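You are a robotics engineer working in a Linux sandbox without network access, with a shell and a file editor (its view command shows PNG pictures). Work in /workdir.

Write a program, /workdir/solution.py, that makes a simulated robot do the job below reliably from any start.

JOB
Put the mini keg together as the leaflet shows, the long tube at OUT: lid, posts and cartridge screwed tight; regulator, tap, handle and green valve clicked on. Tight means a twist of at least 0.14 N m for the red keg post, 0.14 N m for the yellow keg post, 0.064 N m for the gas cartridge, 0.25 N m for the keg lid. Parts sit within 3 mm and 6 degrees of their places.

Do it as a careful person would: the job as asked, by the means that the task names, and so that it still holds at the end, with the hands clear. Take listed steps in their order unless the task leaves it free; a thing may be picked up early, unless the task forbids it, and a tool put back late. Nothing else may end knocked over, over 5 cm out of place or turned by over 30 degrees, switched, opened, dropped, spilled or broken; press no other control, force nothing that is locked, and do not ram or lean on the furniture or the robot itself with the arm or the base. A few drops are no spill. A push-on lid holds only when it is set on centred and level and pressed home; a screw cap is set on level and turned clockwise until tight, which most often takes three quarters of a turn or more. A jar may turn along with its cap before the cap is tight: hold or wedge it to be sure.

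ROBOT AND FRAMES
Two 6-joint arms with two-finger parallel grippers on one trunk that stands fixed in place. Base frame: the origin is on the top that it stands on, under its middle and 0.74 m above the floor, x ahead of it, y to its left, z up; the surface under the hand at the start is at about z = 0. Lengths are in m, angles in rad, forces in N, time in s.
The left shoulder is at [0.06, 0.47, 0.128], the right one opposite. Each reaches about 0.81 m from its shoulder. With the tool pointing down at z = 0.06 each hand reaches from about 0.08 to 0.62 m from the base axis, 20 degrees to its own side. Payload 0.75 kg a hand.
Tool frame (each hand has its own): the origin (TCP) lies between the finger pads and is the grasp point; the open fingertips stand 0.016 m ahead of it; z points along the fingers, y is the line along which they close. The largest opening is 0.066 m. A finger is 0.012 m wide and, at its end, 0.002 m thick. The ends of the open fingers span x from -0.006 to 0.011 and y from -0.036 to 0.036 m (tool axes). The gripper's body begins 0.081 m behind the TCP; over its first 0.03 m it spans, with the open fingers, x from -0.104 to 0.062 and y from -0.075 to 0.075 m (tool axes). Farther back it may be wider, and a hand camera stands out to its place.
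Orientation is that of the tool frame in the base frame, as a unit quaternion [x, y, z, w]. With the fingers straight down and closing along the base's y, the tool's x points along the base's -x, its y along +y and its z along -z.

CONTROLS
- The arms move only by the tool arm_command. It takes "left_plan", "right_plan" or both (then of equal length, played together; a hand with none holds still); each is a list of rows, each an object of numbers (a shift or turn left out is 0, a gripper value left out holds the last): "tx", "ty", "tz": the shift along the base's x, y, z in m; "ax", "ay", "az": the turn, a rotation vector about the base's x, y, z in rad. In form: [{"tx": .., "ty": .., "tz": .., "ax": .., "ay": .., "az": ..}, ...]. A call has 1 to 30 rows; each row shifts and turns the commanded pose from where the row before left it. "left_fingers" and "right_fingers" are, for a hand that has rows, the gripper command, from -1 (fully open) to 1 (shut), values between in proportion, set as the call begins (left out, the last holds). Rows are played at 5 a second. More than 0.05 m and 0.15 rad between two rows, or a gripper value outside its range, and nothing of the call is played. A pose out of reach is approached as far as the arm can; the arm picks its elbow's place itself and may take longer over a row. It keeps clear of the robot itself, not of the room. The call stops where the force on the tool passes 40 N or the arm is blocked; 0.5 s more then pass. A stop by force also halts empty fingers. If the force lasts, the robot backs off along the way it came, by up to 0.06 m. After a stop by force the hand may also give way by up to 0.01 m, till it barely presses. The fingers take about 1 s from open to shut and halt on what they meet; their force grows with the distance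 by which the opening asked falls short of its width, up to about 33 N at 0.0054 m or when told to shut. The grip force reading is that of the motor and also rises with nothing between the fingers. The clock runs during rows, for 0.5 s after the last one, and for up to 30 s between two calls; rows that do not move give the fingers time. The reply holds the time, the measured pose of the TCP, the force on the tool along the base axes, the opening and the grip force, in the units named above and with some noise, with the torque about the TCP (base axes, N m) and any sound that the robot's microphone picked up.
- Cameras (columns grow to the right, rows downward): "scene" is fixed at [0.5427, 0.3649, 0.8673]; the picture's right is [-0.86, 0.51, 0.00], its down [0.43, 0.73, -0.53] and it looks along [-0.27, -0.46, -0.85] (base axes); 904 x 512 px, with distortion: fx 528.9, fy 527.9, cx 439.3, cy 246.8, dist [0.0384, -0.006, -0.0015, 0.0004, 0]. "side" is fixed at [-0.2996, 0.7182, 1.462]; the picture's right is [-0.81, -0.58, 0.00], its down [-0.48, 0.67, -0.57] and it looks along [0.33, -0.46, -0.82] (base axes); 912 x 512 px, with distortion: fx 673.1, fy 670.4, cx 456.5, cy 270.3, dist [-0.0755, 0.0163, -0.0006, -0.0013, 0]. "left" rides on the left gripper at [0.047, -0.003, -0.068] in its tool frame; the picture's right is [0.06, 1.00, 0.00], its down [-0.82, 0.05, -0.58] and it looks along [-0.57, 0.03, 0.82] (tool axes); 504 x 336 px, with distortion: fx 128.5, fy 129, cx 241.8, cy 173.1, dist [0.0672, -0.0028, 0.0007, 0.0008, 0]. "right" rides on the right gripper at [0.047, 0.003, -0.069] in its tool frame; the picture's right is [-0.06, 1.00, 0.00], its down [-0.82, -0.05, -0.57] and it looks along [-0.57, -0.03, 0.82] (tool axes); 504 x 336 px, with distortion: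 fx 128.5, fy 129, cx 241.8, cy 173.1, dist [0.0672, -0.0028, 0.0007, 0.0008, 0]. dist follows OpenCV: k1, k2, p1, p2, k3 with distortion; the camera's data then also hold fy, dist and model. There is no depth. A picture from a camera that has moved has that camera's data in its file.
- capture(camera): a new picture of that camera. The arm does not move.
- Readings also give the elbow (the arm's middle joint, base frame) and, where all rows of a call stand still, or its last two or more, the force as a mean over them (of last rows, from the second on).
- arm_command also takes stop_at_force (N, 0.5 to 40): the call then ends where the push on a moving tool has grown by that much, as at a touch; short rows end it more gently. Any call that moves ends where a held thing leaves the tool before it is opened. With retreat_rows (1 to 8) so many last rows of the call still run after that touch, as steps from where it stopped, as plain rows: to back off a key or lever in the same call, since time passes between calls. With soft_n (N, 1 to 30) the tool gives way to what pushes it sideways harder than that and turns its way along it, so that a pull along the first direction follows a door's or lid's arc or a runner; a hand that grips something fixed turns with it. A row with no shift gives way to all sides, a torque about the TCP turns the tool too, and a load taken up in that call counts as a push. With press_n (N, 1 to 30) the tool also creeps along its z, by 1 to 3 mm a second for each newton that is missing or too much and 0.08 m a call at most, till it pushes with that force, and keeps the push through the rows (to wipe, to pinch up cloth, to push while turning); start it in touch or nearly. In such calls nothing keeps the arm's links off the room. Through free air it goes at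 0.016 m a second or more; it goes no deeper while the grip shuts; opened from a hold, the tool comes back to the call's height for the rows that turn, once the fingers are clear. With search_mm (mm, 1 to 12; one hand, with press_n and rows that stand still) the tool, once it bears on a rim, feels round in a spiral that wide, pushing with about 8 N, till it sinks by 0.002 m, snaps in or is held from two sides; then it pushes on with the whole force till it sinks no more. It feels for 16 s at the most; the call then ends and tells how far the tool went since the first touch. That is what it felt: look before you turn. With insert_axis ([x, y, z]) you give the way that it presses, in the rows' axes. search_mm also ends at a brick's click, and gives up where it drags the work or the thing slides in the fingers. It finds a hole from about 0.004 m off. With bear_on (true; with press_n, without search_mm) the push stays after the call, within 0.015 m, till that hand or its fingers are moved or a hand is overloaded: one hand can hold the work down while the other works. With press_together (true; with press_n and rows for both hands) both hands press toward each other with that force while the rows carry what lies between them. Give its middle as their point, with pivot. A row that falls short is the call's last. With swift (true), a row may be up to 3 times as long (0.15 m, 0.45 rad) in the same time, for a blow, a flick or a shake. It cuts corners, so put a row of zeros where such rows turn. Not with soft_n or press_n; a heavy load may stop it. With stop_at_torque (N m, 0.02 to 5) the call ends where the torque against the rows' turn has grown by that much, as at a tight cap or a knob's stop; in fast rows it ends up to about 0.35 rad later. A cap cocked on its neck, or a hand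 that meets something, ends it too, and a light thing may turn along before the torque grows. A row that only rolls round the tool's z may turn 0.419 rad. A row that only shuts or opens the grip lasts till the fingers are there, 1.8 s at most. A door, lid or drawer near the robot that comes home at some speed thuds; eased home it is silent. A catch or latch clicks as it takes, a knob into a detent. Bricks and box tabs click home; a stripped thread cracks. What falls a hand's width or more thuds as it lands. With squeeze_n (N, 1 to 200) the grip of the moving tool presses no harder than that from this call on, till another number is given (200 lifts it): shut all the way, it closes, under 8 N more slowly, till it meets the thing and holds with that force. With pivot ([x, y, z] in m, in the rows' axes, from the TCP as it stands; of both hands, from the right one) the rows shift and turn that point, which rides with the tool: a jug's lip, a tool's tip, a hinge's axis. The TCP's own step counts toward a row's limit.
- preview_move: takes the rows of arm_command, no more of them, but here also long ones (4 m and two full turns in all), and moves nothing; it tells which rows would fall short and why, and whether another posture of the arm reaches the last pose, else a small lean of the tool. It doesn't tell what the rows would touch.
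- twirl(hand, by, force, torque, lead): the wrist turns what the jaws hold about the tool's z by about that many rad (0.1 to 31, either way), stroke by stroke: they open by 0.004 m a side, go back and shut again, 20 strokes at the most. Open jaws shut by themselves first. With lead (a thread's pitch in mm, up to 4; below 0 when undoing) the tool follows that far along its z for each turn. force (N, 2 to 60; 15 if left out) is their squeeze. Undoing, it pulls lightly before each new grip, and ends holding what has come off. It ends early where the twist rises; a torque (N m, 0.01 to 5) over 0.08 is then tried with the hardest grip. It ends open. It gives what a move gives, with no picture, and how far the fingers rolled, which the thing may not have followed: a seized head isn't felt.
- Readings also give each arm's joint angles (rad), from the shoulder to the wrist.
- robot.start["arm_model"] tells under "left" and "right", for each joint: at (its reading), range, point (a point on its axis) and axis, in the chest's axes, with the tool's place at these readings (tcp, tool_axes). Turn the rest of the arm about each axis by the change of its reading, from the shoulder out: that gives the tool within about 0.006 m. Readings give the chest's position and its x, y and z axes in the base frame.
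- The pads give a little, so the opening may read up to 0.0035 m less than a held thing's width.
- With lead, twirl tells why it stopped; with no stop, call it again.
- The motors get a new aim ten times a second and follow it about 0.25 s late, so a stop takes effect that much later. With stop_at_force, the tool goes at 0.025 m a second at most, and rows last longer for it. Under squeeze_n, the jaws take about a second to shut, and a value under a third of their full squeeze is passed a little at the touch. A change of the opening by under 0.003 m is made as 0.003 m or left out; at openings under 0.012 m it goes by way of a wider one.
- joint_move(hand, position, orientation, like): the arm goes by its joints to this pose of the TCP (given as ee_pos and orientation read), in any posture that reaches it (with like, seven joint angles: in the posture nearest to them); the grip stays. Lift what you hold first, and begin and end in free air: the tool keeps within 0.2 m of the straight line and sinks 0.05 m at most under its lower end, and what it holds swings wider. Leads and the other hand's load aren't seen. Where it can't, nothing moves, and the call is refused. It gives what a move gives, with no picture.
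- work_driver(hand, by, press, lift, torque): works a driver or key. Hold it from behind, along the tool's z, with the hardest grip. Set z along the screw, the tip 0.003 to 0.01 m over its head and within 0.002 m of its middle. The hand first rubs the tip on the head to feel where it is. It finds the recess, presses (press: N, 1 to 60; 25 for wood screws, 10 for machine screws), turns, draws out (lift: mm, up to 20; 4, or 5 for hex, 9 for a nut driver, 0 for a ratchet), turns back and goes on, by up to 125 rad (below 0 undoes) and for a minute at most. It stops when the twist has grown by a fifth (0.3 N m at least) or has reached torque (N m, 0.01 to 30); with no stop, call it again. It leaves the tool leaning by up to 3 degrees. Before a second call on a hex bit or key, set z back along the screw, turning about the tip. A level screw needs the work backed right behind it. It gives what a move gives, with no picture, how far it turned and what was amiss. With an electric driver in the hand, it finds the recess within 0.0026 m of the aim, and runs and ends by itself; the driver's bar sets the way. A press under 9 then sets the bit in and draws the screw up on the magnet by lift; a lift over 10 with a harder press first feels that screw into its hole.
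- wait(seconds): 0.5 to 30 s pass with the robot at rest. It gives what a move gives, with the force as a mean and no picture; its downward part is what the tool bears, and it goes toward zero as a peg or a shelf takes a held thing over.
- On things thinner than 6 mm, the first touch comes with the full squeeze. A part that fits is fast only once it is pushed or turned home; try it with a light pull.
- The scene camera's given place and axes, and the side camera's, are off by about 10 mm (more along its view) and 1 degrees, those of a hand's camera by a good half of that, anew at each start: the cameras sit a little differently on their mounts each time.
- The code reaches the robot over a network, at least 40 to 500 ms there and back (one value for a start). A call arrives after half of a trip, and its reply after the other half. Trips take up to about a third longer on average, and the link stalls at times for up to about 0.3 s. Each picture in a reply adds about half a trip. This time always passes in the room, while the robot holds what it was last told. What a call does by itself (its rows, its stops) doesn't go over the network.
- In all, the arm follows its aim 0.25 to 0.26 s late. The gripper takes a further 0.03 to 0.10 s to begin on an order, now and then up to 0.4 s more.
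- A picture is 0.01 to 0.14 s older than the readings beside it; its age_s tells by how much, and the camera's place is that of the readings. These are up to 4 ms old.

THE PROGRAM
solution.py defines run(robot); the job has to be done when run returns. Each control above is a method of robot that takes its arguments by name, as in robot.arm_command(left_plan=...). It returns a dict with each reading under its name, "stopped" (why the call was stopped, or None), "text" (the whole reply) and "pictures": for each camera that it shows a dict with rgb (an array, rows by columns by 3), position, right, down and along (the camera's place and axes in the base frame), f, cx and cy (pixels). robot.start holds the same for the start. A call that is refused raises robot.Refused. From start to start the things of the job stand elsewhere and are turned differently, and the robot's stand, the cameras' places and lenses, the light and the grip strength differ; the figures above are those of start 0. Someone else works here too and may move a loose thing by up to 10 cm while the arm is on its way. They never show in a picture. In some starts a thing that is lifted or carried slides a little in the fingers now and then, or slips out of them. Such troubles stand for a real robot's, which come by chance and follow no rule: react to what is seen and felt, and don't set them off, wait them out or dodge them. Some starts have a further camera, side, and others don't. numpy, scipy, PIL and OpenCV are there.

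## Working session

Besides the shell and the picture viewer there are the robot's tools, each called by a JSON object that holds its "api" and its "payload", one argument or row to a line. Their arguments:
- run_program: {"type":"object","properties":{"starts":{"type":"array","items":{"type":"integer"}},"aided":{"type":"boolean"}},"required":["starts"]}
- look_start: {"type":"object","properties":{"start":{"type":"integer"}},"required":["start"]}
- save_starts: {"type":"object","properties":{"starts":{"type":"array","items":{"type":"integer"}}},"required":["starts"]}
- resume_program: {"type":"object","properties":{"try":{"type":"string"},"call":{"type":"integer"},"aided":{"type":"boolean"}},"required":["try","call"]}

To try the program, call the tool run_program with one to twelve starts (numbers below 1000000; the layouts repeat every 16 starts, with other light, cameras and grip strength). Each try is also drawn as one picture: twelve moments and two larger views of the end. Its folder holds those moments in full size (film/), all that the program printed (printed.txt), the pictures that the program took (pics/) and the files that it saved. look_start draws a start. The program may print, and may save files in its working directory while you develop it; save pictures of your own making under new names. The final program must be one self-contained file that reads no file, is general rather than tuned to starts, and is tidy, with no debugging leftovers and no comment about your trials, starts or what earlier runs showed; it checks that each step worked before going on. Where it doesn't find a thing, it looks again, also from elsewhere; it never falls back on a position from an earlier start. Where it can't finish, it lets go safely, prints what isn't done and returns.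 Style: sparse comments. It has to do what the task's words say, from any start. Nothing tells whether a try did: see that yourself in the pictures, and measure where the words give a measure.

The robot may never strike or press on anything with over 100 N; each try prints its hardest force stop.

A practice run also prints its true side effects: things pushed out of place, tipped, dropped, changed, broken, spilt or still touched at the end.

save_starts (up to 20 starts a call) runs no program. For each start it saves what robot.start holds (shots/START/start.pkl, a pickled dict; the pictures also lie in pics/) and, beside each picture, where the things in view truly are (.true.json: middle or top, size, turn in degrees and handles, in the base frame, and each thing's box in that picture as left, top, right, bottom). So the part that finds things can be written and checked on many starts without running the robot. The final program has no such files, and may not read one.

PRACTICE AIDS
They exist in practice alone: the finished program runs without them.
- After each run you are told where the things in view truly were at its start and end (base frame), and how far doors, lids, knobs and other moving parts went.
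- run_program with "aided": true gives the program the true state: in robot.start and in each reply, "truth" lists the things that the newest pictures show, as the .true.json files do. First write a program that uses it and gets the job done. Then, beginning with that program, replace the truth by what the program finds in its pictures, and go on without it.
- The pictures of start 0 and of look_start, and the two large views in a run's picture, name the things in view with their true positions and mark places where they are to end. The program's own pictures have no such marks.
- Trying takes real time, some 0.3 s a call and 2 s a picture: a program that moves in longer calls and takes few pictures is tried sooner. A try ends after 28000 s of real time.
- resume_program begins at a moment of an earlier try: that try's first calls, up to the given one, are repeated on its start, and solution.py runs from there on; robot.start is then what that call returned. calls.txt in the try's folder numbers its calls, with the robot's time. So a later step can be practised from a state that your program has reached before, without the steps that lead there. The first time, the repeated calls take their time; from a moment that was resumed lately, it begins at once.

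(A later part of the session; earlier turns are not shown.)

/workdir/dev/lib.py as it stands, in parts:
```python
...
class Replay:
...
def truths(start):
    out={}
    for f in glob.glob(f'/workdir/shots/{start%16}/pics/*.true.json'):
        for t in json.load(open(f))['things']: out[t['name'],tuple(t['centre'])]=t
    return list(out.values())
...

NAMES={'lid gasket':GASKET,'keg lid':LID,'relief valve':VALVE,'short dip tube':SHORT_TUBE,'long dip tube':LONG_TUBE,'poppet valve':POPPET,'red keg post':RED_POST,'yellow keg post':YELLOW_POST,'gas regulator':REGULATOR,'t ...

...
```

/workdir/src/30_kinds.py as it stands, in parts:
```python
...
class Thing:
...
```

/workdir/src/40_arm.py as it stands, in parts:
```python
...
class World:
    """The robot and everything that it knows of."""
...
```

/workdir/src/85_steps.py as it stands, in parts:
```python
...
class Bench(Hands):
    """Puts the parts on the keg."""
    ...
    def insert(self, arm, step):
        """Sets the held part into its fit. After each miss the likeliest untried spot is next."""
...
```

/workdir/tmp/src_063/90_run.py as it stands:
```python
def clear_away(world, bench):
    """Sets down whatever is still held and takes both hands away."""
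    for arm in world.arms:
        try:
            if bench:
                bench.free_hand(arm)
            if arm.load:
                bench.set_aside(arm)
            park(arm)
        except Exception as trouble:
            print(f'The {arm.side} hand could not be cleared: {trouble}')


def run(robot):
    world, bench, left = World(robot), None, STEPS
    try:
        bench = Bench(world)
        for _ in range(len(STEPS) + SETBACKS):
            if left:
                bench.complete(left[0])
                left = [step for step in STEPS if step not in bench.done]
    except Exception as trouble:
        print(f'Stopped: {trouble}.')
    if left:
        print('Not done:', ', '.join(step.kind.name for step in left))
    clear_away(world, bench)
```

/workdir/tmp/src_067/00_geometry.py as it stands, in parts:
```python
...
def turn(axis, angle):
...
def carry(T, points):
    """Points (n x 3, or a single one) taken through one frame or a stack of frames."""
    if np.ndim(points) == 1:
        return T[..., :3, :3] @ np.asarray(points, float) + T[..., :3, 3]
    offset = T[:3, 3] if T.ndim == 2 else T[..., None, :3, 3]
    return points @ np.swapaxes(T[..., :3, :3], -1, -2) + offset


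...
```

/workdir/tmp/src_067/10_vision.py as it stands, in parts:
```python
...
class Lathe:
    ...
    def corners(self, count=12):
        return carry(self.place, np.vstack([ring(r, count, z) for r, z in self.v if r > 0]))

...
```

```bash
cd /workdir && python - <<'EOF'
import sys; sys.path.insert(0,'/workdir/dev')
from lib import *
for roll in (11,12,13,14,15):
    R=turn(Y,98*DEG)@turn(Z,roll*DEG)
    print(roll,[round((b.corners(36)@R[2]).min()*1e3,1) for b in TAP.bodies])
print([(np.ptp(TAP.skin,axis=0)*1e3)], [len(c[1]) for c in TAP.coats])
EOF
grep -ln "Replay" tmp/*.py dev/*.py | xargs ls -lt | head -5; cat src/60_survey.py
```

```text
11 [np.float64(-17.3), np.float64(-8.5), np.float64(-14.1), np.float64(-14.4)]
12 [np.float64(-17.3), np.float64(-8.5), np.float64(-14.7), np.float64(-15.2)]
13 [np.float64(-17.3), np.float64(-8.5), np.float64(-15.3), np.float64(-15.9)]
14 [np.float64(-17.3), np.float64(-8.5), np.float64(-15.9), np.float64(-16.7)]
15 [np.float64(-17.2), np.float64(-8.5), np.float64(-16.5), np.float64(-17.5)]
[array([30.    , 64.6118, 41.    ])] [87, 21, 61, 47]
-rw-r--r-- 1 agent agent   681 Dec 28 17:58 tmp/q2.py
-rw-r--r-- 1 agent agent 10215 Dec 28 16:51 dev/lib.py
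-rw-r--r-- 1 agent agent   357 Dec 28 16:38 tmp/w2.py
-rw-r--r-- 1 agent agent  1038 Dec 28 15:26 tmp/k1.py
-rw-r--r-- 1 agent agent  1492 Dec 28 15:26 tmp/o2.py
# ---------------------------------------------------------------- getting to know the scene

def home_angles(arm):
    return np.array([arm.facing * 0.25, -0.45, 1.75, 0., 1.55, 0.])


def park(arm):
    if effort(arm.q, home_angles(arm)) > 0.3:
        arm.travel(home_angles(arm), rest=0)


def learn_mount(arm):
    for attempt in range(4):
        picture = arm.look()
        picture.free[:] = 1
        mount, score = find_mount(picture, arm.told_mount, arm.opening)
        if score > 0.7:
            arm.seen_mount = mount
            return
        arm.travel(home_angles(arm) + [0.3 * attempt * arm.facing, 0.2, -0.1, 0, 0, 0], rest=2)
    raise Trouble(f'the {arm.side} camera does not show its fingers')


def first_sight(arm, guesses):
    tried = [arm.q + 9]
    for x, y in guesses * 2:
        q, _ = viewpoints(arm, np.array([x, y, DECK * MM]), (0.19, 0.22), range(-60, 31, 15))
        if len(q):
            stale = ramp(effort(q[:, None], np.array(tried)).min(1), 1, 0)
            tried.append(q[np.argmin(effort(q, arm.q) + 4 * np.abs(q[:, 4] - 1.3) + 5 * stale)])
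            picture = arm.look_from(tried[-1])
            fit = spot_keg(picture)
            if fit.score > 0.38 and fit.count > 150:
                return picture, fit
    raise Trouble('the keg was not found')


def learn_arm(world, arm, sights, keg, count=10):
    """Looks at the keg from postures that lie far apart and fits the arm's errors to that."""
    arms = world.arms[:world.arms.index(arm) + 1]
    own = [sights[-1][0].q]
    calibrate(arms, sights, keg)
    for k in range(count):
        q, _ = viewpoints(arm, keg.middle, (0.14, 0.17, 0.21), range(-75, 46, 15))
        novelty = effort(q[:, None], np.array(own)).min(1)
        own.append(q[np.argmax(np.minimum(novelty, 0.8 + 0.5 * k) - 0.25 * effort(q, arm.q))])
        picture = arm.look_from(own[-1])
        fits = [fit_keg(picture, keg.pose, r) for r in ((8, 6, 4, 3, 2, 1.5), (4, 3, 2, 1.5))]
        fit = polished(picture, max(fits + [spot_keg(picture)] if k < 4 else fits, key=lambda fit: fit.score))
        if fit.score > 0.3:
            sights.append((picture, fit))
            calibrate(arms, sights, keg)
    for k, (picture, _) in enumerate(sights):
        picture.arm.place_camera(picture)
        sights[k] = picture, fit_keg(picture, keg.pose, (3, 2, 1.5))
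    return calibrate(arms, sights, keg)  # dev: calibrate(arms, sights, keg)


def flat_pose(T):
    return frame(turn(Z, np.arctan2(T[1, 0], T[0, 0])), T[:3, 3] * [1, 1, 0])


def get_ready(world):
    unknown = obstacle('unseen', box((0, -700, 0), (700, 700, 140)), box((480, -700, 0), (700, 700, 300)))
    world.things.append(unknown)
    for arm in world.arms:
        learn_mount(arm)
    park(world.arms[1])
    sights, keg = [], None
    for arm in world.arms:
        guesses = [keg.middle[:2]] * 2 if keg else [(0.3, -0.1), (0.3, -0.3), (0.3, 0.05)]
        sights.append(first_sight(arm, guesses))
        if keg is None:
            keg = Thing(KEG, flat_pose(sights[0][1].pose))
            world.things.append(keg)
        miss = learn_arm(world, arm, sights, keg)  # dev: learn_arm(world, arm, sights, keg)
        note(arm.side, 'calib', np.median(miss), miss.max(), len(miss), min(f.score for _, f in sights))
        park(arm)
    return keg, unknown


def survey(world, keg, arms, low, high, most, enough=2.2, distances=(0.26, 0.3), room=0.03):
    """Pictures of a patch of the table, taken till every spot was seen well from several places."""
    spots = grid(np.arange(low[0], high[0], 0.025), np.arange(low[1], high[1], 0.025), [0.01])
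    spots = spots[np.min([t.distance(spots) for t in world.things if t.kind.name != 'unseen'], axis=0) > 0.01]
    targets = grid(*(np.linspace(a, b, int((b - a) / 0.11) + 3)[1:-1] for a, b in zip(low, high)), [0])
    seen, pictures = np.zeros(len(spots)), []
    for arm in arms:
        park(world.other(arm))
        lens = arm.look()
        q = np.vstack([viewpoints(arm, target, distances, (-20, 0, 20), room, headings=9)[0]
                       for target in targets])
        gains = []
        for lens.pose in arm.tool(q) @ arm.mount():
            way = spots - lens.eye
            behind = KEG_BULK.hit(carry(inverse(keg.pose), lens.eye), unit(way)) < norm(way)
            gains.append((lens.shows(lens.project(spots)) & ~behind) * (0.3 / norm(way)) ** 2
                         * ramp(-unit(way)[:, 2], 0.6, 0.85))
        gains, taken = np.array(gains).reshape(-1, len(spots)), [arm.q + 9]
        own = norm(spots - arm.shoulder) < norm(spots - world.other(arm).shoulder) + 0.1
        for _ in range(most if len(q) else 0):
            want = np.maximum(enough - seen, 0) * (own | (arm is arms[-1]))
            fresh = ramp(effort(q[:, None], np.array(taken)).min(1), 0, 0.8)
            worth = np.minimum(gains, want) @ want * fresh
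            k = np.argmax(worth / (2.5 + effort(q, arm.q)))
            if worth[k] < 6:
                break
            pictures.append(arm.look_from(q[k]))
            seen += gains[k] * (effort(arm.q, q[k]) < 0.3)
            taken.append(q[k])
        park(arm)
    return pictures


def close_views(world, point, steep=False, count=3):
    """Pictures of a point from as near as there is room, from sides that lie apart."""
    keg = blockers_of(thing for thing in world.things if thing.kind is KEG)
    for distances in ((0.14, 0.17), (0.14, 0.17, 0.2, 0.23), (0.17, 0.2, 0.23, 0.27, 0.32)):
        options = []
        for arm in world.arms:
            q, eyes = viewpoints(arm, point, distances, (-45, -30, -15, 0, 15, 30), 0.02)
            free = np.array([not hidden(eye, point + ring(0.012, 5, 0.012), keg).any() for eye in eyes], bool)
            if steep:
                free &= angle_between(eyes - point, UP) < 32 * DEG
            at_work = effort(arm.q, home_angles(arm)) > 0.3
            options.append((free.sum() * (1.5 if at_work else 1), arm, q[free], eyes[free]))
        _, arm, q, eyes = max(options, key=lambda option: option[0])
        if len(q) >= count:
            break
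        if steep:
            return close_views(world, point)
    park(world.other(arm))
    pictures = []
    for _ in range(count if len(q) else 0):
        apart = np.min([angle_between(eyes - point, p.eye - point) for p in pictures] + [np.full(len(q), 0.8)], axis=0)
        pictures.append(arm.look_from(q[np.argmax(apart - 0.1 * effort(q, arm.q) - 3 * norm(eyes - point))], WIDE))
    return pictures
```

```bash
cd /workdir && grep -h "look tap\|found tap" runs/066*/log.txt | cut -c1-130; cat > tmp/tapdet.py <<'EOF'
import sys; sys.path.insert(0,'/workdir/dev')
from lib import *
import lib
out=[]
lib.note=lambda *a: out.append(' '.join(f'{x:.2f}' if isinstance(x,float) else str(x) for x in a)) if a[0] in('look','found') and ('tap' in a or 'regulator' in a) else None
lib.shown=lambda *a:None
Thing.__str__=lambda p:''
run=sys.argv[1]
try:
    B=Bench(World(Replay(run)))
    t=[t for t in B.world.things if t.kind is TAP]
    tr=[x for x in truths(int(run.split('start')[1])) if x['name']=='tap coupler'][0]
    print(run[-3:],len(B.world.things),[( (carry(x.pose,[0,-17e-3,20.5e-3])-tr['centre'])*1e3).round().tolist() for x in t],[o[:10]+o[o.find(']')+1:][:11] for o in out])
except AssertionError as e: print(run,'diverged',e,out)
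EOF
nproc; for r in runs/066*; do python tmp/tapdet.py $r & done 2>&1 | cut -c1-220; wait
```

```text
 111 look tap [180.4 -344.5 16.2] 0.49 0.41 [180.7 -345.3 15.1] -0.14 err [8, 12, 5] tilt 98
 110 look tap [258.3 -368.1 13.8] 0.44 0.32 [258.0 -370.4 16.9] -0.14 err [2, 17, 7] tilt 98
 102 look tap [288.4 -417.0 15.4] 0.55 0.42 [289.0 -418.8 16.4] -0.14 err [-12, -3, 6] tilt 98
 105 look tap [408.2 -390.3 13.7] 0.47 0.35 [406.8 -391.0 15.0] -0.14 err [6, 10, 5] tilt 98
  99 look tap [445.5 -467.9 15.6] 0.49 0.35 [445.6 -468.2 17.0] -0.14 err [-9, -2, 7] tilt 98
 101 look tap [367.9 -412.7 15.3] 0.49 0.39 [368.1 -412.9 16.2] -0.14 err [-14, 7, 6] tilt 98
 115 look tap [124.9 -258.6 14.5] 0.48 0.35 [126.9 -260.5 15.0] -0.14 err [19, -1, 5] tilt 98
 106 look tap [508.5 -358.0 15.8] 0.48 0.43 [508.6 -356.7 16.1] -0.14 err [-18, -8, 6] tilt 98
2
runs/066_start104 diverged (66, 'arm_command', 'joint_move') []
runs/066_start107 diverged (64, 'arm_command', 'joint_move') []
runs/066_start100 diverged (86, 'arm_command', 'joint_move') []
runs/066_start105 diverged (77, 'arm_command', 'joint_move') []
runs/066_start103 diverged (76, 'arm_command', 'joint_move') []
runs/066_start106 diverged (67, 'arm_command', 'joint_move') []
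Traceback (most recent call last):
  File "/workdir/tmp/tapdet.py", line 10, in <module>
    B=Bench(World(Replay(run)))
  File "/workdir/src/65_scene.py", line 30, in __init__
    part = self.look_near(part.kind, part.middle, part)
  File "/workdir/src/65_scene.py", line 135, in look_near
    note('look', kind.name, place * 1e3, guess.score, guess.edges, guess.middle * 1e3, guess.pose[2, 2], guess)
    ~~~~^^^^^^^^^^^^^^^^^^^^^^^^^^^^^^^^^^^^^^^^^^^^^^^^^^^^^^^^^^^^^^^^^^^^^^^^^^^^^^^^^^^^^^^^^^^^^^^^^^^^^^^
  File "/workdir/tmp/tapdet.py", line 5, in <lambda>
    lib.note=lambda *a: out.append(' '.join(f'{x:.2f}' if isinstance(x,float) else str(x) for x in a)) if a[0] in('look','found') and ('tap' in a or 'regulator' in a) else None
                                                                                                                                       ^^^^^^^^^^
ValueError: The truth value of an array with more than one element is ambiguous. Use a.any() or a.all()
Traceback (most recent call last):
  File "/workdir/tmp/tapdet.py", line 10, in <module>
    B=Bench(World(Replay(run)))
  File "/workdir/src/65_scene.py", line 30, in __init__
    part = self.look_near(part.kind, part.middle, part)
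  File "/workdir/src/65_scene.py", line 135, in look_near
    note('look', kind.name, place * 1e3, guess.score, guess.edges, guess.middle * 1e3, guess.pose[2, 2], guess)
    ~~~~^^^^^^^^^^^^^^^^^^^^^^^^^^^^^^^^^^^^^^^^^^^^^^^^^^^^^^^^^^^^^^^^^^^^^^^^^^^^^^^^^^^^^^^^^^^^^^^^^^^^^^^
  File "/workdir/tmp/tapdet.py", line 5, in <lambda>
    lib.note=lambda *a: out.append(' '.join(f'{x:.2f}' if isinstance(x,float) else str(x) for x in a)) if a[0] in('look','found') and ('tap' in a or 'regulator' in a) else None
                                                                                                                                       ^^^^^^^^^^
ValueError: The truth value of an array with more than one element is ambiguous. Use a.any() or a.all()
```

```bash
cd /workdir; ls; ls src dev; wc -l src/*.py; cat dev/entry.py; cat solution.py | head -20
```

```text
dev
log.txt
pics
runs
shots
solution.py
src
start0
tmp
dev:
__pycache__
at.py
base.py
brief.py
build.py
calls.py
cases.py
drops.py
ed.py
entry.py
exp1.py
final.py
joints.py
kegmoves.py
kin.py
lathe.py
lib.py
log.sh
raw.py
shape.py
sheet.py
smoke.py
unused.py
vis.py
wrap.py

src:
00_geometry.py
10_vision.py
20_hand.py
30_kinds.py
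40_arm.py
50_find.py
55_parts.py
60_survey.py
65_scene.py
70_plan.py
80_handle.py
85_steps.py
90_run.py
   118 src/00_geometry.py
   305 src/10_vision.py
   127 src/20_hand.py
   171 src/30_kinds.py
   429 src/40_arm.py
   130 src/50_find.py
   254 src/55_parts.py
   137 src/60_survey.py
   170 src/65_scene.py
   202 src/70_plan.py
   174 src/80_handle.py
   416 src/85_steps.py
    38 src/90_run.py
  2671 total
import sys; sys.path.insert(0,'/workdir/dev')
from wrap import whole as run
import numpy as np
def show(tag, r):
    print(tag, r.get('stopped'), '|', [l for l in r['text'].splitlines() if not l.startswith(('left_','right_','chest','clock'))], r['clock'])
    print('   ', np.round(r['left_ee_pos'], 4), np.round(r['left_joint angles'], 3), r['left_opening'], r['left_wrist_force'], r['left_torque'])
def run(robot):
    show('start', robot.start)
    for c in ('left', 'right'):
        r = robot.capture(camera=c)
    print([(t['name'], t['centre'], t['tilt'], t['yaw']) for t in r.get('truth', []) if t['name'] in ('mini keg', 'red keg post')])
```

```bash
cd /workdir; cat src/85_steps.py src/90_run.py
```

```text
# ---------------------------------------------------------------- putting parts on

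class Thread:
    """Pitch (mm) and turns of a thread; where the part is held (height and width, mm); the
    squeeze and the push on it (N); and the twist at which it counts as tight (N m)."""

    def __init__(self, pitch, turns, height, width, squeeze, push, twist):
        self.pitch, self.height, self.width = np.array([pitch, height, width]) * MM
        self.turns, self.squeeze, self.push, self.twist = turns, squeeze, push, twist


class Step:
    """A part's seat on the keg (x, z) and the way there, in mm.

    Counted from the seat, the part is free at clear, meets the narrow fit at mouth, has surely
    entered it at inside, is let go at lift and then stands at rest."""

    def __init__(self, kind, x, z, play, heights, thread=None, click=False):
        self.kind, self.seat, self.thread, self.click = kind, shift(x * MM, 0, z * MM), thread, click
        self.clear, self.mouth, self.inside, self.lift, self.rest = np.array(heights) * MM
        self.play, self.slender = play * MM, kind in SLENDER


POST_THREAD = Thread(1.5, 3, 28, 17.4, 200, 2, 0.14)
STEPS = [
    Step(GASKET, 0, 112, 2, (14, 14, 18, 13, 0)),
    Step(LID, 0, 118, 1.2, (8, 8, 6.7, 4, 4), Thread(2, 2, 10, 53.6, 28, 6, 0.25)),
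    Step(VALVE, 0, 125.5, 1.5, (6.5, 6.5, 9, 3.5, 3.5), click=True),
    Step(SHORT_TUBE, -PORT_X, 90, 0.9, (34, 34, 25, 17, 0)),
    Step(LONG_TUBE, PORT_X, 20, 0.9, (104, 104, 95, 32, 0)),
    Step(POPPET, -PORT_X, 120, 0.6, (7, 7, 4, 0, 0)),
    Step(POPPET, PORT_X, 120, 0.6, (7, 7, 4, 0, 0)),
    Step(RED_POST, -PORT_X, 112.7, 1.2, (32, 11.3, 8.3, 4.5, 4.5), POST_THREAD),
    Step(YELLOW_POST, PORT_X, 112.7, 1.2, (32, 11.3, 8.3, 4.5, 4.5), POST_THREAD),
    Step(REGULATOR, -PORT_X, 128, 0.7, (17.5, 17.5, 12, 1, 1), click=True),
    Step(TAP, PORT_X, 128, 0.7, (17.5, 17.5, 12, 1, 1), click=True),
    Step(CARTRIDGE, -PORT_X, 159, 0.8, (9, 9, 5.5, 3, 3), Thread(1, 3, 31, 17.8, 22, 2, 0.064)),
    Step(HANDLE, PORT_X, 158.5, 1.2, (10.5, 10.5, 6, 1.5, 1.5), click=True)]
SPOTS = grid(span(4, 0.25), span(4, 0.25), [0]) * MM
SEAT_DOUBT = np.array([0.7 * MM, 0.7 * MM, 1 * MM, 0.03, 0.03, 0.05])
# These show little but their sides, so only a view across the hand tells how far out they are held.
SEEN_SIDE_ON = (LONG_TUBE, TAP)
ATTEMPTS, SETBACKS, PECKS = 8, 6, 12
LIGHT, FIRM = 6., 15.


def shows_flange(picture, port):
    """Whether a port's dark bore is narrowed by a tube's bright flange. It takes a near, steep view."""
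    way, around = picture.eye - port, port + ring(0.007, 8, 0.002)
    if (norm(way) > 0.19 or angle_between(way, UP) > 51 * DEG or not picture.shows(picture.project(around)).all()
            or hidden(picture.eye, around, picture.hands).any()):
        return False
    centres, grey = port + grid(span(3.9, 0.3), span(3.9, 0.3), [0]) * MM, picture.rgb.mean(2, np.float32)
    dark, lip, flange, rim = (sample(grey, picture.project(centres[:, None] + ring(radius * MM, 16))).mean(1)
                              for radius in (1.2, 2.8, 3.8, 5.6))
    k = (dark + 0.5 * lip - rim).argmin()
    note('flange', (flange[k] - dark[k]) / (rim[k] - dark[k]), dark[k] / rim[k], (centres[k] - port) * 1e3)
    return dark[k] < 0.55 * rim[k] and 0.72 < (flange[k] - dark[k]) / (rim[k] - dark[k]) < 1.02


class Bench(Hands):
    """Puts the parts on the keg."""

    part = witness = None

    def watch(self, arm, step, home):
        """Brings the other hand to where its camera sees the seat from another side; gives that arm."""
        other, seat = self.world.other(arm), home @ arm.grip
        point, above = carry(seat, UP * step.mouth), shift(z=step.mouth + 0.004)
        q, eyes = viewpoints(other, point, (0.13, 0.15, 0.18, 0.22, 0.27), range(-75, 31, 10), 0.02, 36)
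        tools = [arm.pose, shift(z=step.lift) @ home, arm.within_reach(home @ shift(z=-BACK_OFF))]
        centres, radii = arm.balls(arm.solve(np.array(tools)), arm.plan.width + RELEASE)
        marks = np.vstack([carry(seat, ring(step.kind.foot + MM, 8, step.mouth + z)) for z in (0.001, 0.005, 0.009)])
        blockers = blockers_of(self.near(point, [arm.load], 0.1)) + [(hand_hulls(arm.opening), above @ home)]
        own, ways = (above @ home @ arm.mount())[:3, 3], eyes - point
        worth = np.sin(angle_between(ways, own - point)) / norm(ways) * ramp(unit(ways)[:, 2], 0, 0.3)
        if step.kind in SEEN_SIDE_ON:
            worth *= 0.3 + np.abs(unit(ways * [1, 1, 0]) @ home[:3, 1])
        options = []
        for k in np.argsort(-worth)[:150]:
            balls, sizes = other.balls(q[k])
            if np.nanmin(norm(balls[:, None, None] - centres) - sizes[:, None, None] - radii) > 0.03:
                seen = 1 - hidden(eyes[k], marks, blockers).mean()
                options.append((worth[k] * seen - 0.15 * effort(q[k], other.q), k))
        for value, k in sorted(options, reverse=True)[:3]:  # dev: for _, k in sorted(options, reverse=True)[:3]:
            note('watch', value, (eyes[k] - point) * 1e3, angle_between(eyes[k] - point, own - point) / DEG)
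            try:
                other.travel(q[k], rest=2)
                return other
            except Trouble:
                other.relax()

    def both_looks(self, arm):
        return [eye.look() for eye in (self.witness, arm) if eye]

    def aim(self, arm, least=0.17):
        """Looks at the held part and the keg; gives the tool frame that has the part in its seat.

        least is how well the part has to show."""
        seat, plan = arm.load.seat, arm.plan
        keg, pictures = self.register(self.both_looks(arm), seat[:3, 3])
        load = self.sight_load(pictures)  # dev: self.sight_load(pictures)
        for picture in pictures: shown('aim' + picture.arm.side[0], picture, (arm.load.kind, load.pose), (KEG, keg))
        swing = angle_between(arm.grip[:3, 2], plan.grip[:3, 2])
        if abs(arm.opening - plan.held) > 3 * MM or plan.seen < least or swing > 28 * DEG:
            raise BadGrip(f'the {arm.load.kind.name} has slipped')
        return frame((flat_pose(keg) @ seat)[:3, :3], carry(keg, seat[:3, 3])) @ inverse(arm.grip)

    def hover(self, arm, step):
        self.witness, home = None, self.keg.pose @ arm.load.seat @ inverse(arm.grip)
        arm.travel(arm.solve(arm.within_reach(shift(z=step.clear + 0.02) @ home)), 2)
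        self.witness = self.watch(arm, step, home)
        arm.slide(shift(z=step.clear + 0.008) @ self.aim(arm), step=0.004, learn=0.8)
        if step.clear > step.mouth:
            home = self.aim(arm)
            self.centre(arm, carry(home, arm.grip[:3, 3]) + UP * (step.clear + 0.004), 0.7 * MM)
            arm.slide(shift(z=step.mouth - step.clear + 0.003) @ arm.pose, 0.005, 0.006, learn=0.5)

    def centre(self, arm, spot, within):
        """Brings the held part's foot to a spot, leaving the hand turned as it is."""
        foot = arm.grip[:3, 3]
        arm.dip(foot, spot[2])
        arm.settle(frame(p=spot - carry(arm.pose, foot)) @ arm.pose, foot, within, 1.5 * MM)

    def lower(self, arm, step, seat):
        """Lets the held part down toward its seat under a light push.

        A slender part would swing in the fingers under that push, so it first feels for the rim."""
        foot, level = arm.grip[:3, 3], seat[2]
        if step.slender and arm.touch(foot, seat + UP * step.mouth):
            return
        depth = min(max(step.rest, step.mouth - 0.009) - 0.002, step.inside - 0.003)
        height = arm.dip(foot, level + (step.lift if step.kind is GASKET else depth), LIGHT) - level
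        if step.kind is VALVE:
            arm.feel_in(22)
        elif step.click and step.inside < height < step.mouth - 1.8 * MM:
            note('firmer', height * 1e3)
            arm.dip(foot, level + depth, FIRM)

    def insert(self, arm, step):
        """Sets the held part into its fit. After each miss the likeliest untried spot is next."""
        odds, patience = (1 + (norm(SPOTS) / MM) ** 2) ** -2, PECKS
        hits = np.exp(-(norm(SPOTS[:, None] - SPOTS) / (step.play + 0.3 * MM)) ** 2)
        while patience > 0:
            home = self.aim(arm)
            if angle_between((arm.pose @ arm.grip)[:3, 2], UP) > (1.5 if step.kind is LONG_TUBE else 3) * DEG:
                note('upright', angle_between((arm.pose @ arm.grip)[:3, 2], UP) / DEG)
                arm.slide(shift(z=step.mouth + 0.007) @ home, step=0.004, learn=0.5)
            aside, foot = SPOTS[(hits @ odds).argmax()], arm.grip[:3, 3]
            seat = carry(home, foot)
            self.centre(arm, seat + aside + UP * (step.mouth + (0.005 if step.slender else 0.003)), 0.3 * MM)
            before = carry(arm.pose, foot) - seat  # dev
            self.lower(arm, step, seat + aside)
            landed = carry(arm.pose, foot) - seat
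            note('try', aside[:2] * 1e3, 'from', before * 1e3, 'to', landed * 1e3, 'mouth', step.mouth * 1e3, arm.read('wrist_force'), landed[2] < step.inside)
            if norm((landed - aside)[:2]) > 0.007:
                raise BadGrip(f'the {step.kind.name} was pushed aside')
            if landed[2] < step.inside and step.kind is TAP:
                self.square(arm)
            if landed[2] < step.inside and (self.click(arm) if step.click else self.entered(arm, step)):
                return self.sink(arm, seat[2] + step.lift)
            patience -= 4 if landed[2] < step.inside else 3 if arm.plan.seen < 0.26 else 1
            odds = odds * (1 - 0.8 * np.exp(-(norm(SPOTS - landed * [1, 1, 0]) / (step.play + 0.3 * MM)) ** 2))
            rise = seat[2] + step.mouth + (0.009 if step.slender else 0.007) - carry(arm.pose, foot)[2]
            if arm.held_down(foot, max(rise, 0.005)) and step.thread:
                return
        raise BadGrip(f'the {step.kind.name} does not go in')

    def square(self, arm):
        """Turns the tap on its post till its spout points the right way; it rolls easily in the fingers."""
        for _ in range(2):
            twist = rotvec((self.aim(arm, 0) @ inverse(arm.pose))[:3, :3]) * UP
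            note('square', twist[2] / DEG); say_truth(TAP)  # dev
            if norm(twist) < 3.5 * DEG:
                break
            arm.slide(nudged(arm.pose, np.r_[0, 0, 0, twist], carry(arm.pose, arm.grip[:3, 3])), step=0.002)

    def entered(self, arm, step):
        """Whether a second look also shows the held part's foot down in the fit."""
        home = self.aim(arm, 0)
        off = carry(arm.pose, arm.grip[:3, 3]) - carry(home, arm.grip[:3, 3])
        note('IN seen', off * 1e3)
        return off[2] < step.inside + 1.2 * MM and norm(off[:2]) < (0.01 if step.kind in TUBES else 0.007)

    def sink(self, arm, height):
        """Takes a tube that has found its port on down, upright, till its foot is at a height."""
        tube = arm.pose @ arm.grip
        way = tube[2, 3] - height
        if way > 0.004:
            port = carry(tube, UP * (PORT_TOP * MM - tube[2, 3]))
            start = nudged(arm.pose, np.r_[0, 0, 0, rotvec(bend(tube[:3, 2], UP))], port)
            for down in np.linspace(0, way, int(way / 0.02) + 2)[1:]:
                arm.slide(shift(z=-down) @ start, step=0.005, learn=0.5)
                note('sink', down * 1e3, (arm.pose[:3, 3] - start[:3, 3]) * 1e3, arm.read('wrist_force'))
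        arm.relax()

    def click(self, arm):
        """Presses harder and harder, and once more after the snap."""
        q = arm.q
        for force in (10, 15, 20, 25, 29, 33):
            snapped = self.world.snaps
            arm.press(q, arm.grip[:3, 3], force)
            note('press', force, arm.read('wrist_force'))
            if snapped:
                break
        arm.relax()
        return self.world.snaps

    def pat(self, arm):
        """Pushes the gasket down round the neck with the tips of the open fingers."""
        down = frame(arm.pose[:3, :3], self.keg.middle + UP * 0.005) @ frame(p=-TIP)
        arm.set_fingers(0.045)
        arm.slide(shift(z=0.02) @ down)
        arm.settle(shift(z=0.02) @ down, TIP, 1 * MM, 2 * MM, 2)
        arm.slide(down, step=0.004)
        note('pat', (arm.pose[:3, 3] - down[:3, 3]) * 1e3, arm.read('wrist_force'))
        arm.withdraw(BACK_OFF)

    def sits(self, part, step, pictures):
        """Whether the pictures show a part standing in its seat, and not what it would hide there."""
        kind = part.kind
        keg, pictures = self.register(pictures, part.seat[:3, 3])
        T = keg @ part.seat @ shift(z=step.rest)
        if kind in TUBES:
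            return any(shows_flange(picture, carry(T, UP * (kind.height - MM))) for picture in pictures)

        def covered(picture, keg):
            P, t = self.keg_edges(picture, keg, part)
            behind = hidden(picture.eye, P, [(kind.bodies, T)])
            return P[behind], t[behind]

        blockers = blockers_of(self.near(T[:3, 3], [part], 0.05))
        fit = Fit(pictures, edges_of(kind, blockers), T, kind.middle, SEAT_DOUBT, (2, 1.5), slack=VIEW_SLACK)
        bare = Fit(pictures, covered, keg, part.seat[:3, 3], SEAT_DOUBT / 3, (1.5,))
        score = merit(kind, fit, pictures, blockers, seated=True) - 0.55 * bare.score
        note('sits', kind.name, score, bare.score, len(pictures), difference(T, fit.pose, fit.about) * 1e3)
        for picture in pictures[-2:]: shown('sits' + picture.arm.side[0], picture, (kind, fit.pose))
        return score > (0.18 if kind is POPPET else 0.26)

    def inspect(self, part, step, steep=False):
        """Looks from several sides whether a part stands in its seat."""
        top = carry(self.keg.pose @ part.seat, UP * part.kind.height)
        return self.sits(part, step, close_views(self.world, top, steep or part.kind in TUBES))

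    def mark_seated(self, part, step):
        if step.thread:
            part.seat = part.seat @ shift(z=step.rest)
        part.turns, part.torques, part.firm, part.tight = 0., [0.04], 0, not step.thread
        part.pose = self.keg.pose @ part.seat
        self.seated.append(part)

    def screw(self, part, step):
        """Turns a part clockwise, stroke by stroke, till the torque shows that it is tight."""
        thread, facing = step.thread, part.pose[:3, :3]
        plan = cheapest(best_stroke(arm, part, thread.height, thread.width) for arm in self.world.arms)
        if not np.isfinite(plan.cost):
            raise Trouble(f'no way to turn the {part.kind.name}')
        arm = plan.arm
        note('stroke', arm.side, plan.cost, plan.arc / DEG, plan.lean / DEG)
        park(self.world.other(arm))
        self.close_in(part, plan)
        while True:
            start, axis = part.pose @ plan.tool, part.pose[:3, 3]
            way_left = part.seat[2, 3] - step.seat[2, 3]

            def sunk(angle):
                return min(thread.pitch * angle / (2 * np.pi), way_left)

            def turned(angles):
                q = arm.solve(np.array([nudged(start, np.r_[0, 0, -sunk(a), 0, 0, -a], axis) for a in angles]))
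                if not arm.reaches(q, -0.1).all():
                    raise Trouble('out of reach')
                return q

            self.grip(part, plan, thread.squeeze)
            arm.load = None
            angle = self.stroke(arm, part, plan.arc, thread, turned)
            part.seat = step.seat if part.tight else shift(z=-sunk(angle)) @ part.seat
            arm.relax()
            arm.set_fingers(plan.opening)
            if part.tight:
                break
            if part.turns > thread.turns + 1.5:
                raise Trouble(f'the {part.kind.name} does not get tight')
            arm.follow(turned(np.linspace(angle, 0, int(angle / 0.14) + 2)), rest=2)
            picture = arm.look()
            self.sight_keg([picture], part.seat[:3, 3])
            part.pose = frame(facing, part.pose[:3, 3])
            self.recheck(part, [picture])
            arm.settle(part.pose @ plan.tool, UP * DEPTHS[1], 0.6 * MM, 1.5 * MM, 3)
        arm.withdraw(BACK_OFF)
        self.find_keg(arm)

    def stroke(self, arm, part, arc, thread, turned):
        """Turns the held part through an arc, or till the twist stays well above that of tight."""
        angle, opening = 0., arm.opening
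        log = []  # dev
        while angle < arc - 0.05 and not part.tight:
            near_end = part.turns > thread.turns - 0.25
            way = np.linspace(angle, min(angle + (0.14 if part.firm else 0.25 if near_end else 0.5), arc), 7)
            path = turned(way)
            stopped = arm.follow(path[1:], rest=0, force=thread.push, stop_at_torque=1.6 * thread.twist)
            angle = way[-1]
            if stopped:
                angle = np.interp(arm.q[5], path[:, 5], way)
                arm.follow(turned(angle + np.arange(1, 5) * 0.03), rest=0, force=thread.push)
                angle += 0.12
            part.turns += (angle - way[0]) / (2 * np.pi)
            part.torques.append(arm.read('torque')[2])
            twist = (part.torques[-1] - np.median(part.torques)) / thread.twist
            slipped = arm.opening < opening - 2.5 * MM
            firm = twist > (1.35 if near_end else 2.4) or (stopped or slipped) and part.turns > thread.turns
            part.firm = part.firm + 1 if firm else 0
            part.tight = part.firm > 1 or near_end and twist > 2.4
            log.append(f'{"S" * int(stopped)}{"X" * int(slipped)}{part.torques[-1] * 100:.0f}/{arm.read("wrist_force")[2]:.0f}')  # dev
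            if slipped:
                break
        note('stroke', ' '.join(log), arm.opening * 1e3, 'turns', part.turns, part.tight)
        return angle

    def take(self, part, step):
        """Picks a part up in a way that serves at its seat; gives the arm."""
        arms, kind = self.world.arms, part.kind
        seat = self.keg.pose @ step.seat @ shift(z=step.lift)
        places = {arm: place_costs(arm, kind, seat, step.clear - step.lift + 0.016, step.play, [part]) for arm in arms}
        plan = self.choose(part, places, (HEADINGS != 0) * (0. if kind.round else 15.))
        part.seat = step.seat @ spin(plan.yaw)
        self.pick(part, plan)
        return plan.arm

    def poppet_stands(self, step):
        """Before a post hides it: whether its poppet is still in the port. If not, that step is open again."""
        under = next(other for other in STEPS if other.kind is POPPET and other.seat[0, 3] == step.seat[0, 3])
        poppet = self.done[under]
        if self.inspect(poppet, under) or self.inspect(poppet, under, steep=True):
            return True
        self.seated.remove(self.done.pop(under))
        self.find_again(poppet)
        return False

    def fetch(self, step):
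        """The part for a step. One that is nowhere to be found may have slipped into its seat."""
        parts = self.loose(step.kind) or [self.search(step.kind)]
        part = max(parts, key=lambda part: part.middle[1]) if parts[0] else Thing(step.kind, self.keg.pose @ step.seat)
        part.seat = step.seat
        if not parts[0]:
            if not self.inspect(part, step):
                raise Trouble(f'the {step.kind.name} was not found')
            self.world.things.append(part)
            if not step.click:
                self.mark_seated(part, step)
        return part

    def attempt(self, step):
        part = self.part = self.part or self.fetch(step)
        if part not in self.seated:
            if step.thread is POST_THREAD and not any(arm.load for arm in self.world.arms):
                if not self.poppet_stands(step):
                    return
            arm = next((arm for arm in self.world.arms if arm.load), None) or self.take(part, step)
            self.hover(arm, step)
            self.insert(arm, step)
            self.let_go(arm)
            if step.kind is GASKET:
                self.pat(arm)
            if not step.click and not self.sits(part, step, self.both_looks(arm)):
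                raise Trouble(f'the {part.kind.name} is not in its seat')
            self.mark_seated(part, step)
        if not part.tight:
            self.screw(part, step)
        self.done[step] = part

    def recover(self, step, keep):
        """Frees the hands and looks where the keg and the part now are. keep: go on with a held part."""
        part, arms = self.part, self.world.arms
        seat = self.keg.pose @ step.seat
        for arm in arms:
            foot = carry(arm.pose, arm.grip[:3, 3]) - seat[:3, 3] if arm.load else np.ones(3)
            deep = step.inside - foot[2]
            in_port = step.kind in TUBES and deep > 0 and norm(foot[:2]) < min(0.004 + 0.2 * deep, 0.012)
            if arm.load and (in_port or step.click and self.world.snaps):
                arm.relax()
                self.let_go(arm)
            self.free_hand(arm, max(0.02, step.clear + 0.01 - foot[2]) if norm(foot[:2]) < 0.02 else 0.02)
        arm = max(arms, key=lambda arm: effort(arm.q, home_angles(arm)) + 9 * bool(arm.load))
        if arm.load and not (keep and abs(arm.opening - arm.plan.held) < 3 * MM):
            self.set_aside(arm)
        self.find_keg(arm)
        if part in self.seated and not part.tight and part.turns < 0.5:
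            self.seated.remove(part)
            part.seat = step.seat
        if not part or arm.load or part in self.seated:
            return
        if step.click and self.world.snaps:
            return self.mark_seated(part, step)
        if norm((part.middle - carry(self.keg.pose, part.seat[:3, 3]))[:2]) < 0.04 and self.inspect(part, step):
            part.pose = self.keg.pose @ part.seat @ shift(z=step.rest)
            if not step.click:
                self.mark_seated(part, step)
        else:
            self.find_again(part)
            self.part = None

    def complete(self, step):
        self.part, self.world.snaps, self.world.tried = None, 0, []
        keep = False
        for failures in range(ATTEMPTS):
            try:
                if failures:
                    self.recover(step, keep)
                return self.attempt(step)
            except Exception as trouble:
                note('TROUBLE', trouble if isinstance(trouble, Trouble) else __import__('traceback').format_exc())
                keep = not keep and not isinstance(trouble, BadGrip)
                if failures == ATTEMPTS - 1:
                    raise
def clear_away(world, bench=None):
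    """Sets down whatever is still held and takes both hands away."""
    for arm in world.arms:
        try:
            if bench:
                bench.free_hand(arm)
            if arm.load:
                bench.set_aside(arm)
            park(arm)
        except Exception as trouble:
            print(f'The {arm.side} hand could not be cleared: {trouble}')


def set_up(world):
    """Gets to know the arms and the scene; after a mishap it begins again."""
    for _ in range(2):
        try:
            return Bench(world)
        except Exception as trouble:  # dev: except Exception:
            note('SETUP', __import__('traceback').format_exc())
            clear_away(world)
            del world.things[1:]
    return Bench(world)


def run(robot):
    world, bench, left = World(robot), None, STEPS
    try:
        bench = set_up(world)
        for _ in range(len(STEPS) + SETBACKS):
            if left:
                bench.complete(left[0])
                left = [step for step in STEPS if step not in bench.done]
    except Exception as trouble:
        print(f'Stopped: {trouble}.')
    if left:
        print('Not done:', ', '.join(step.kind.name for step in left))
    clear_away(world, bench)
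```

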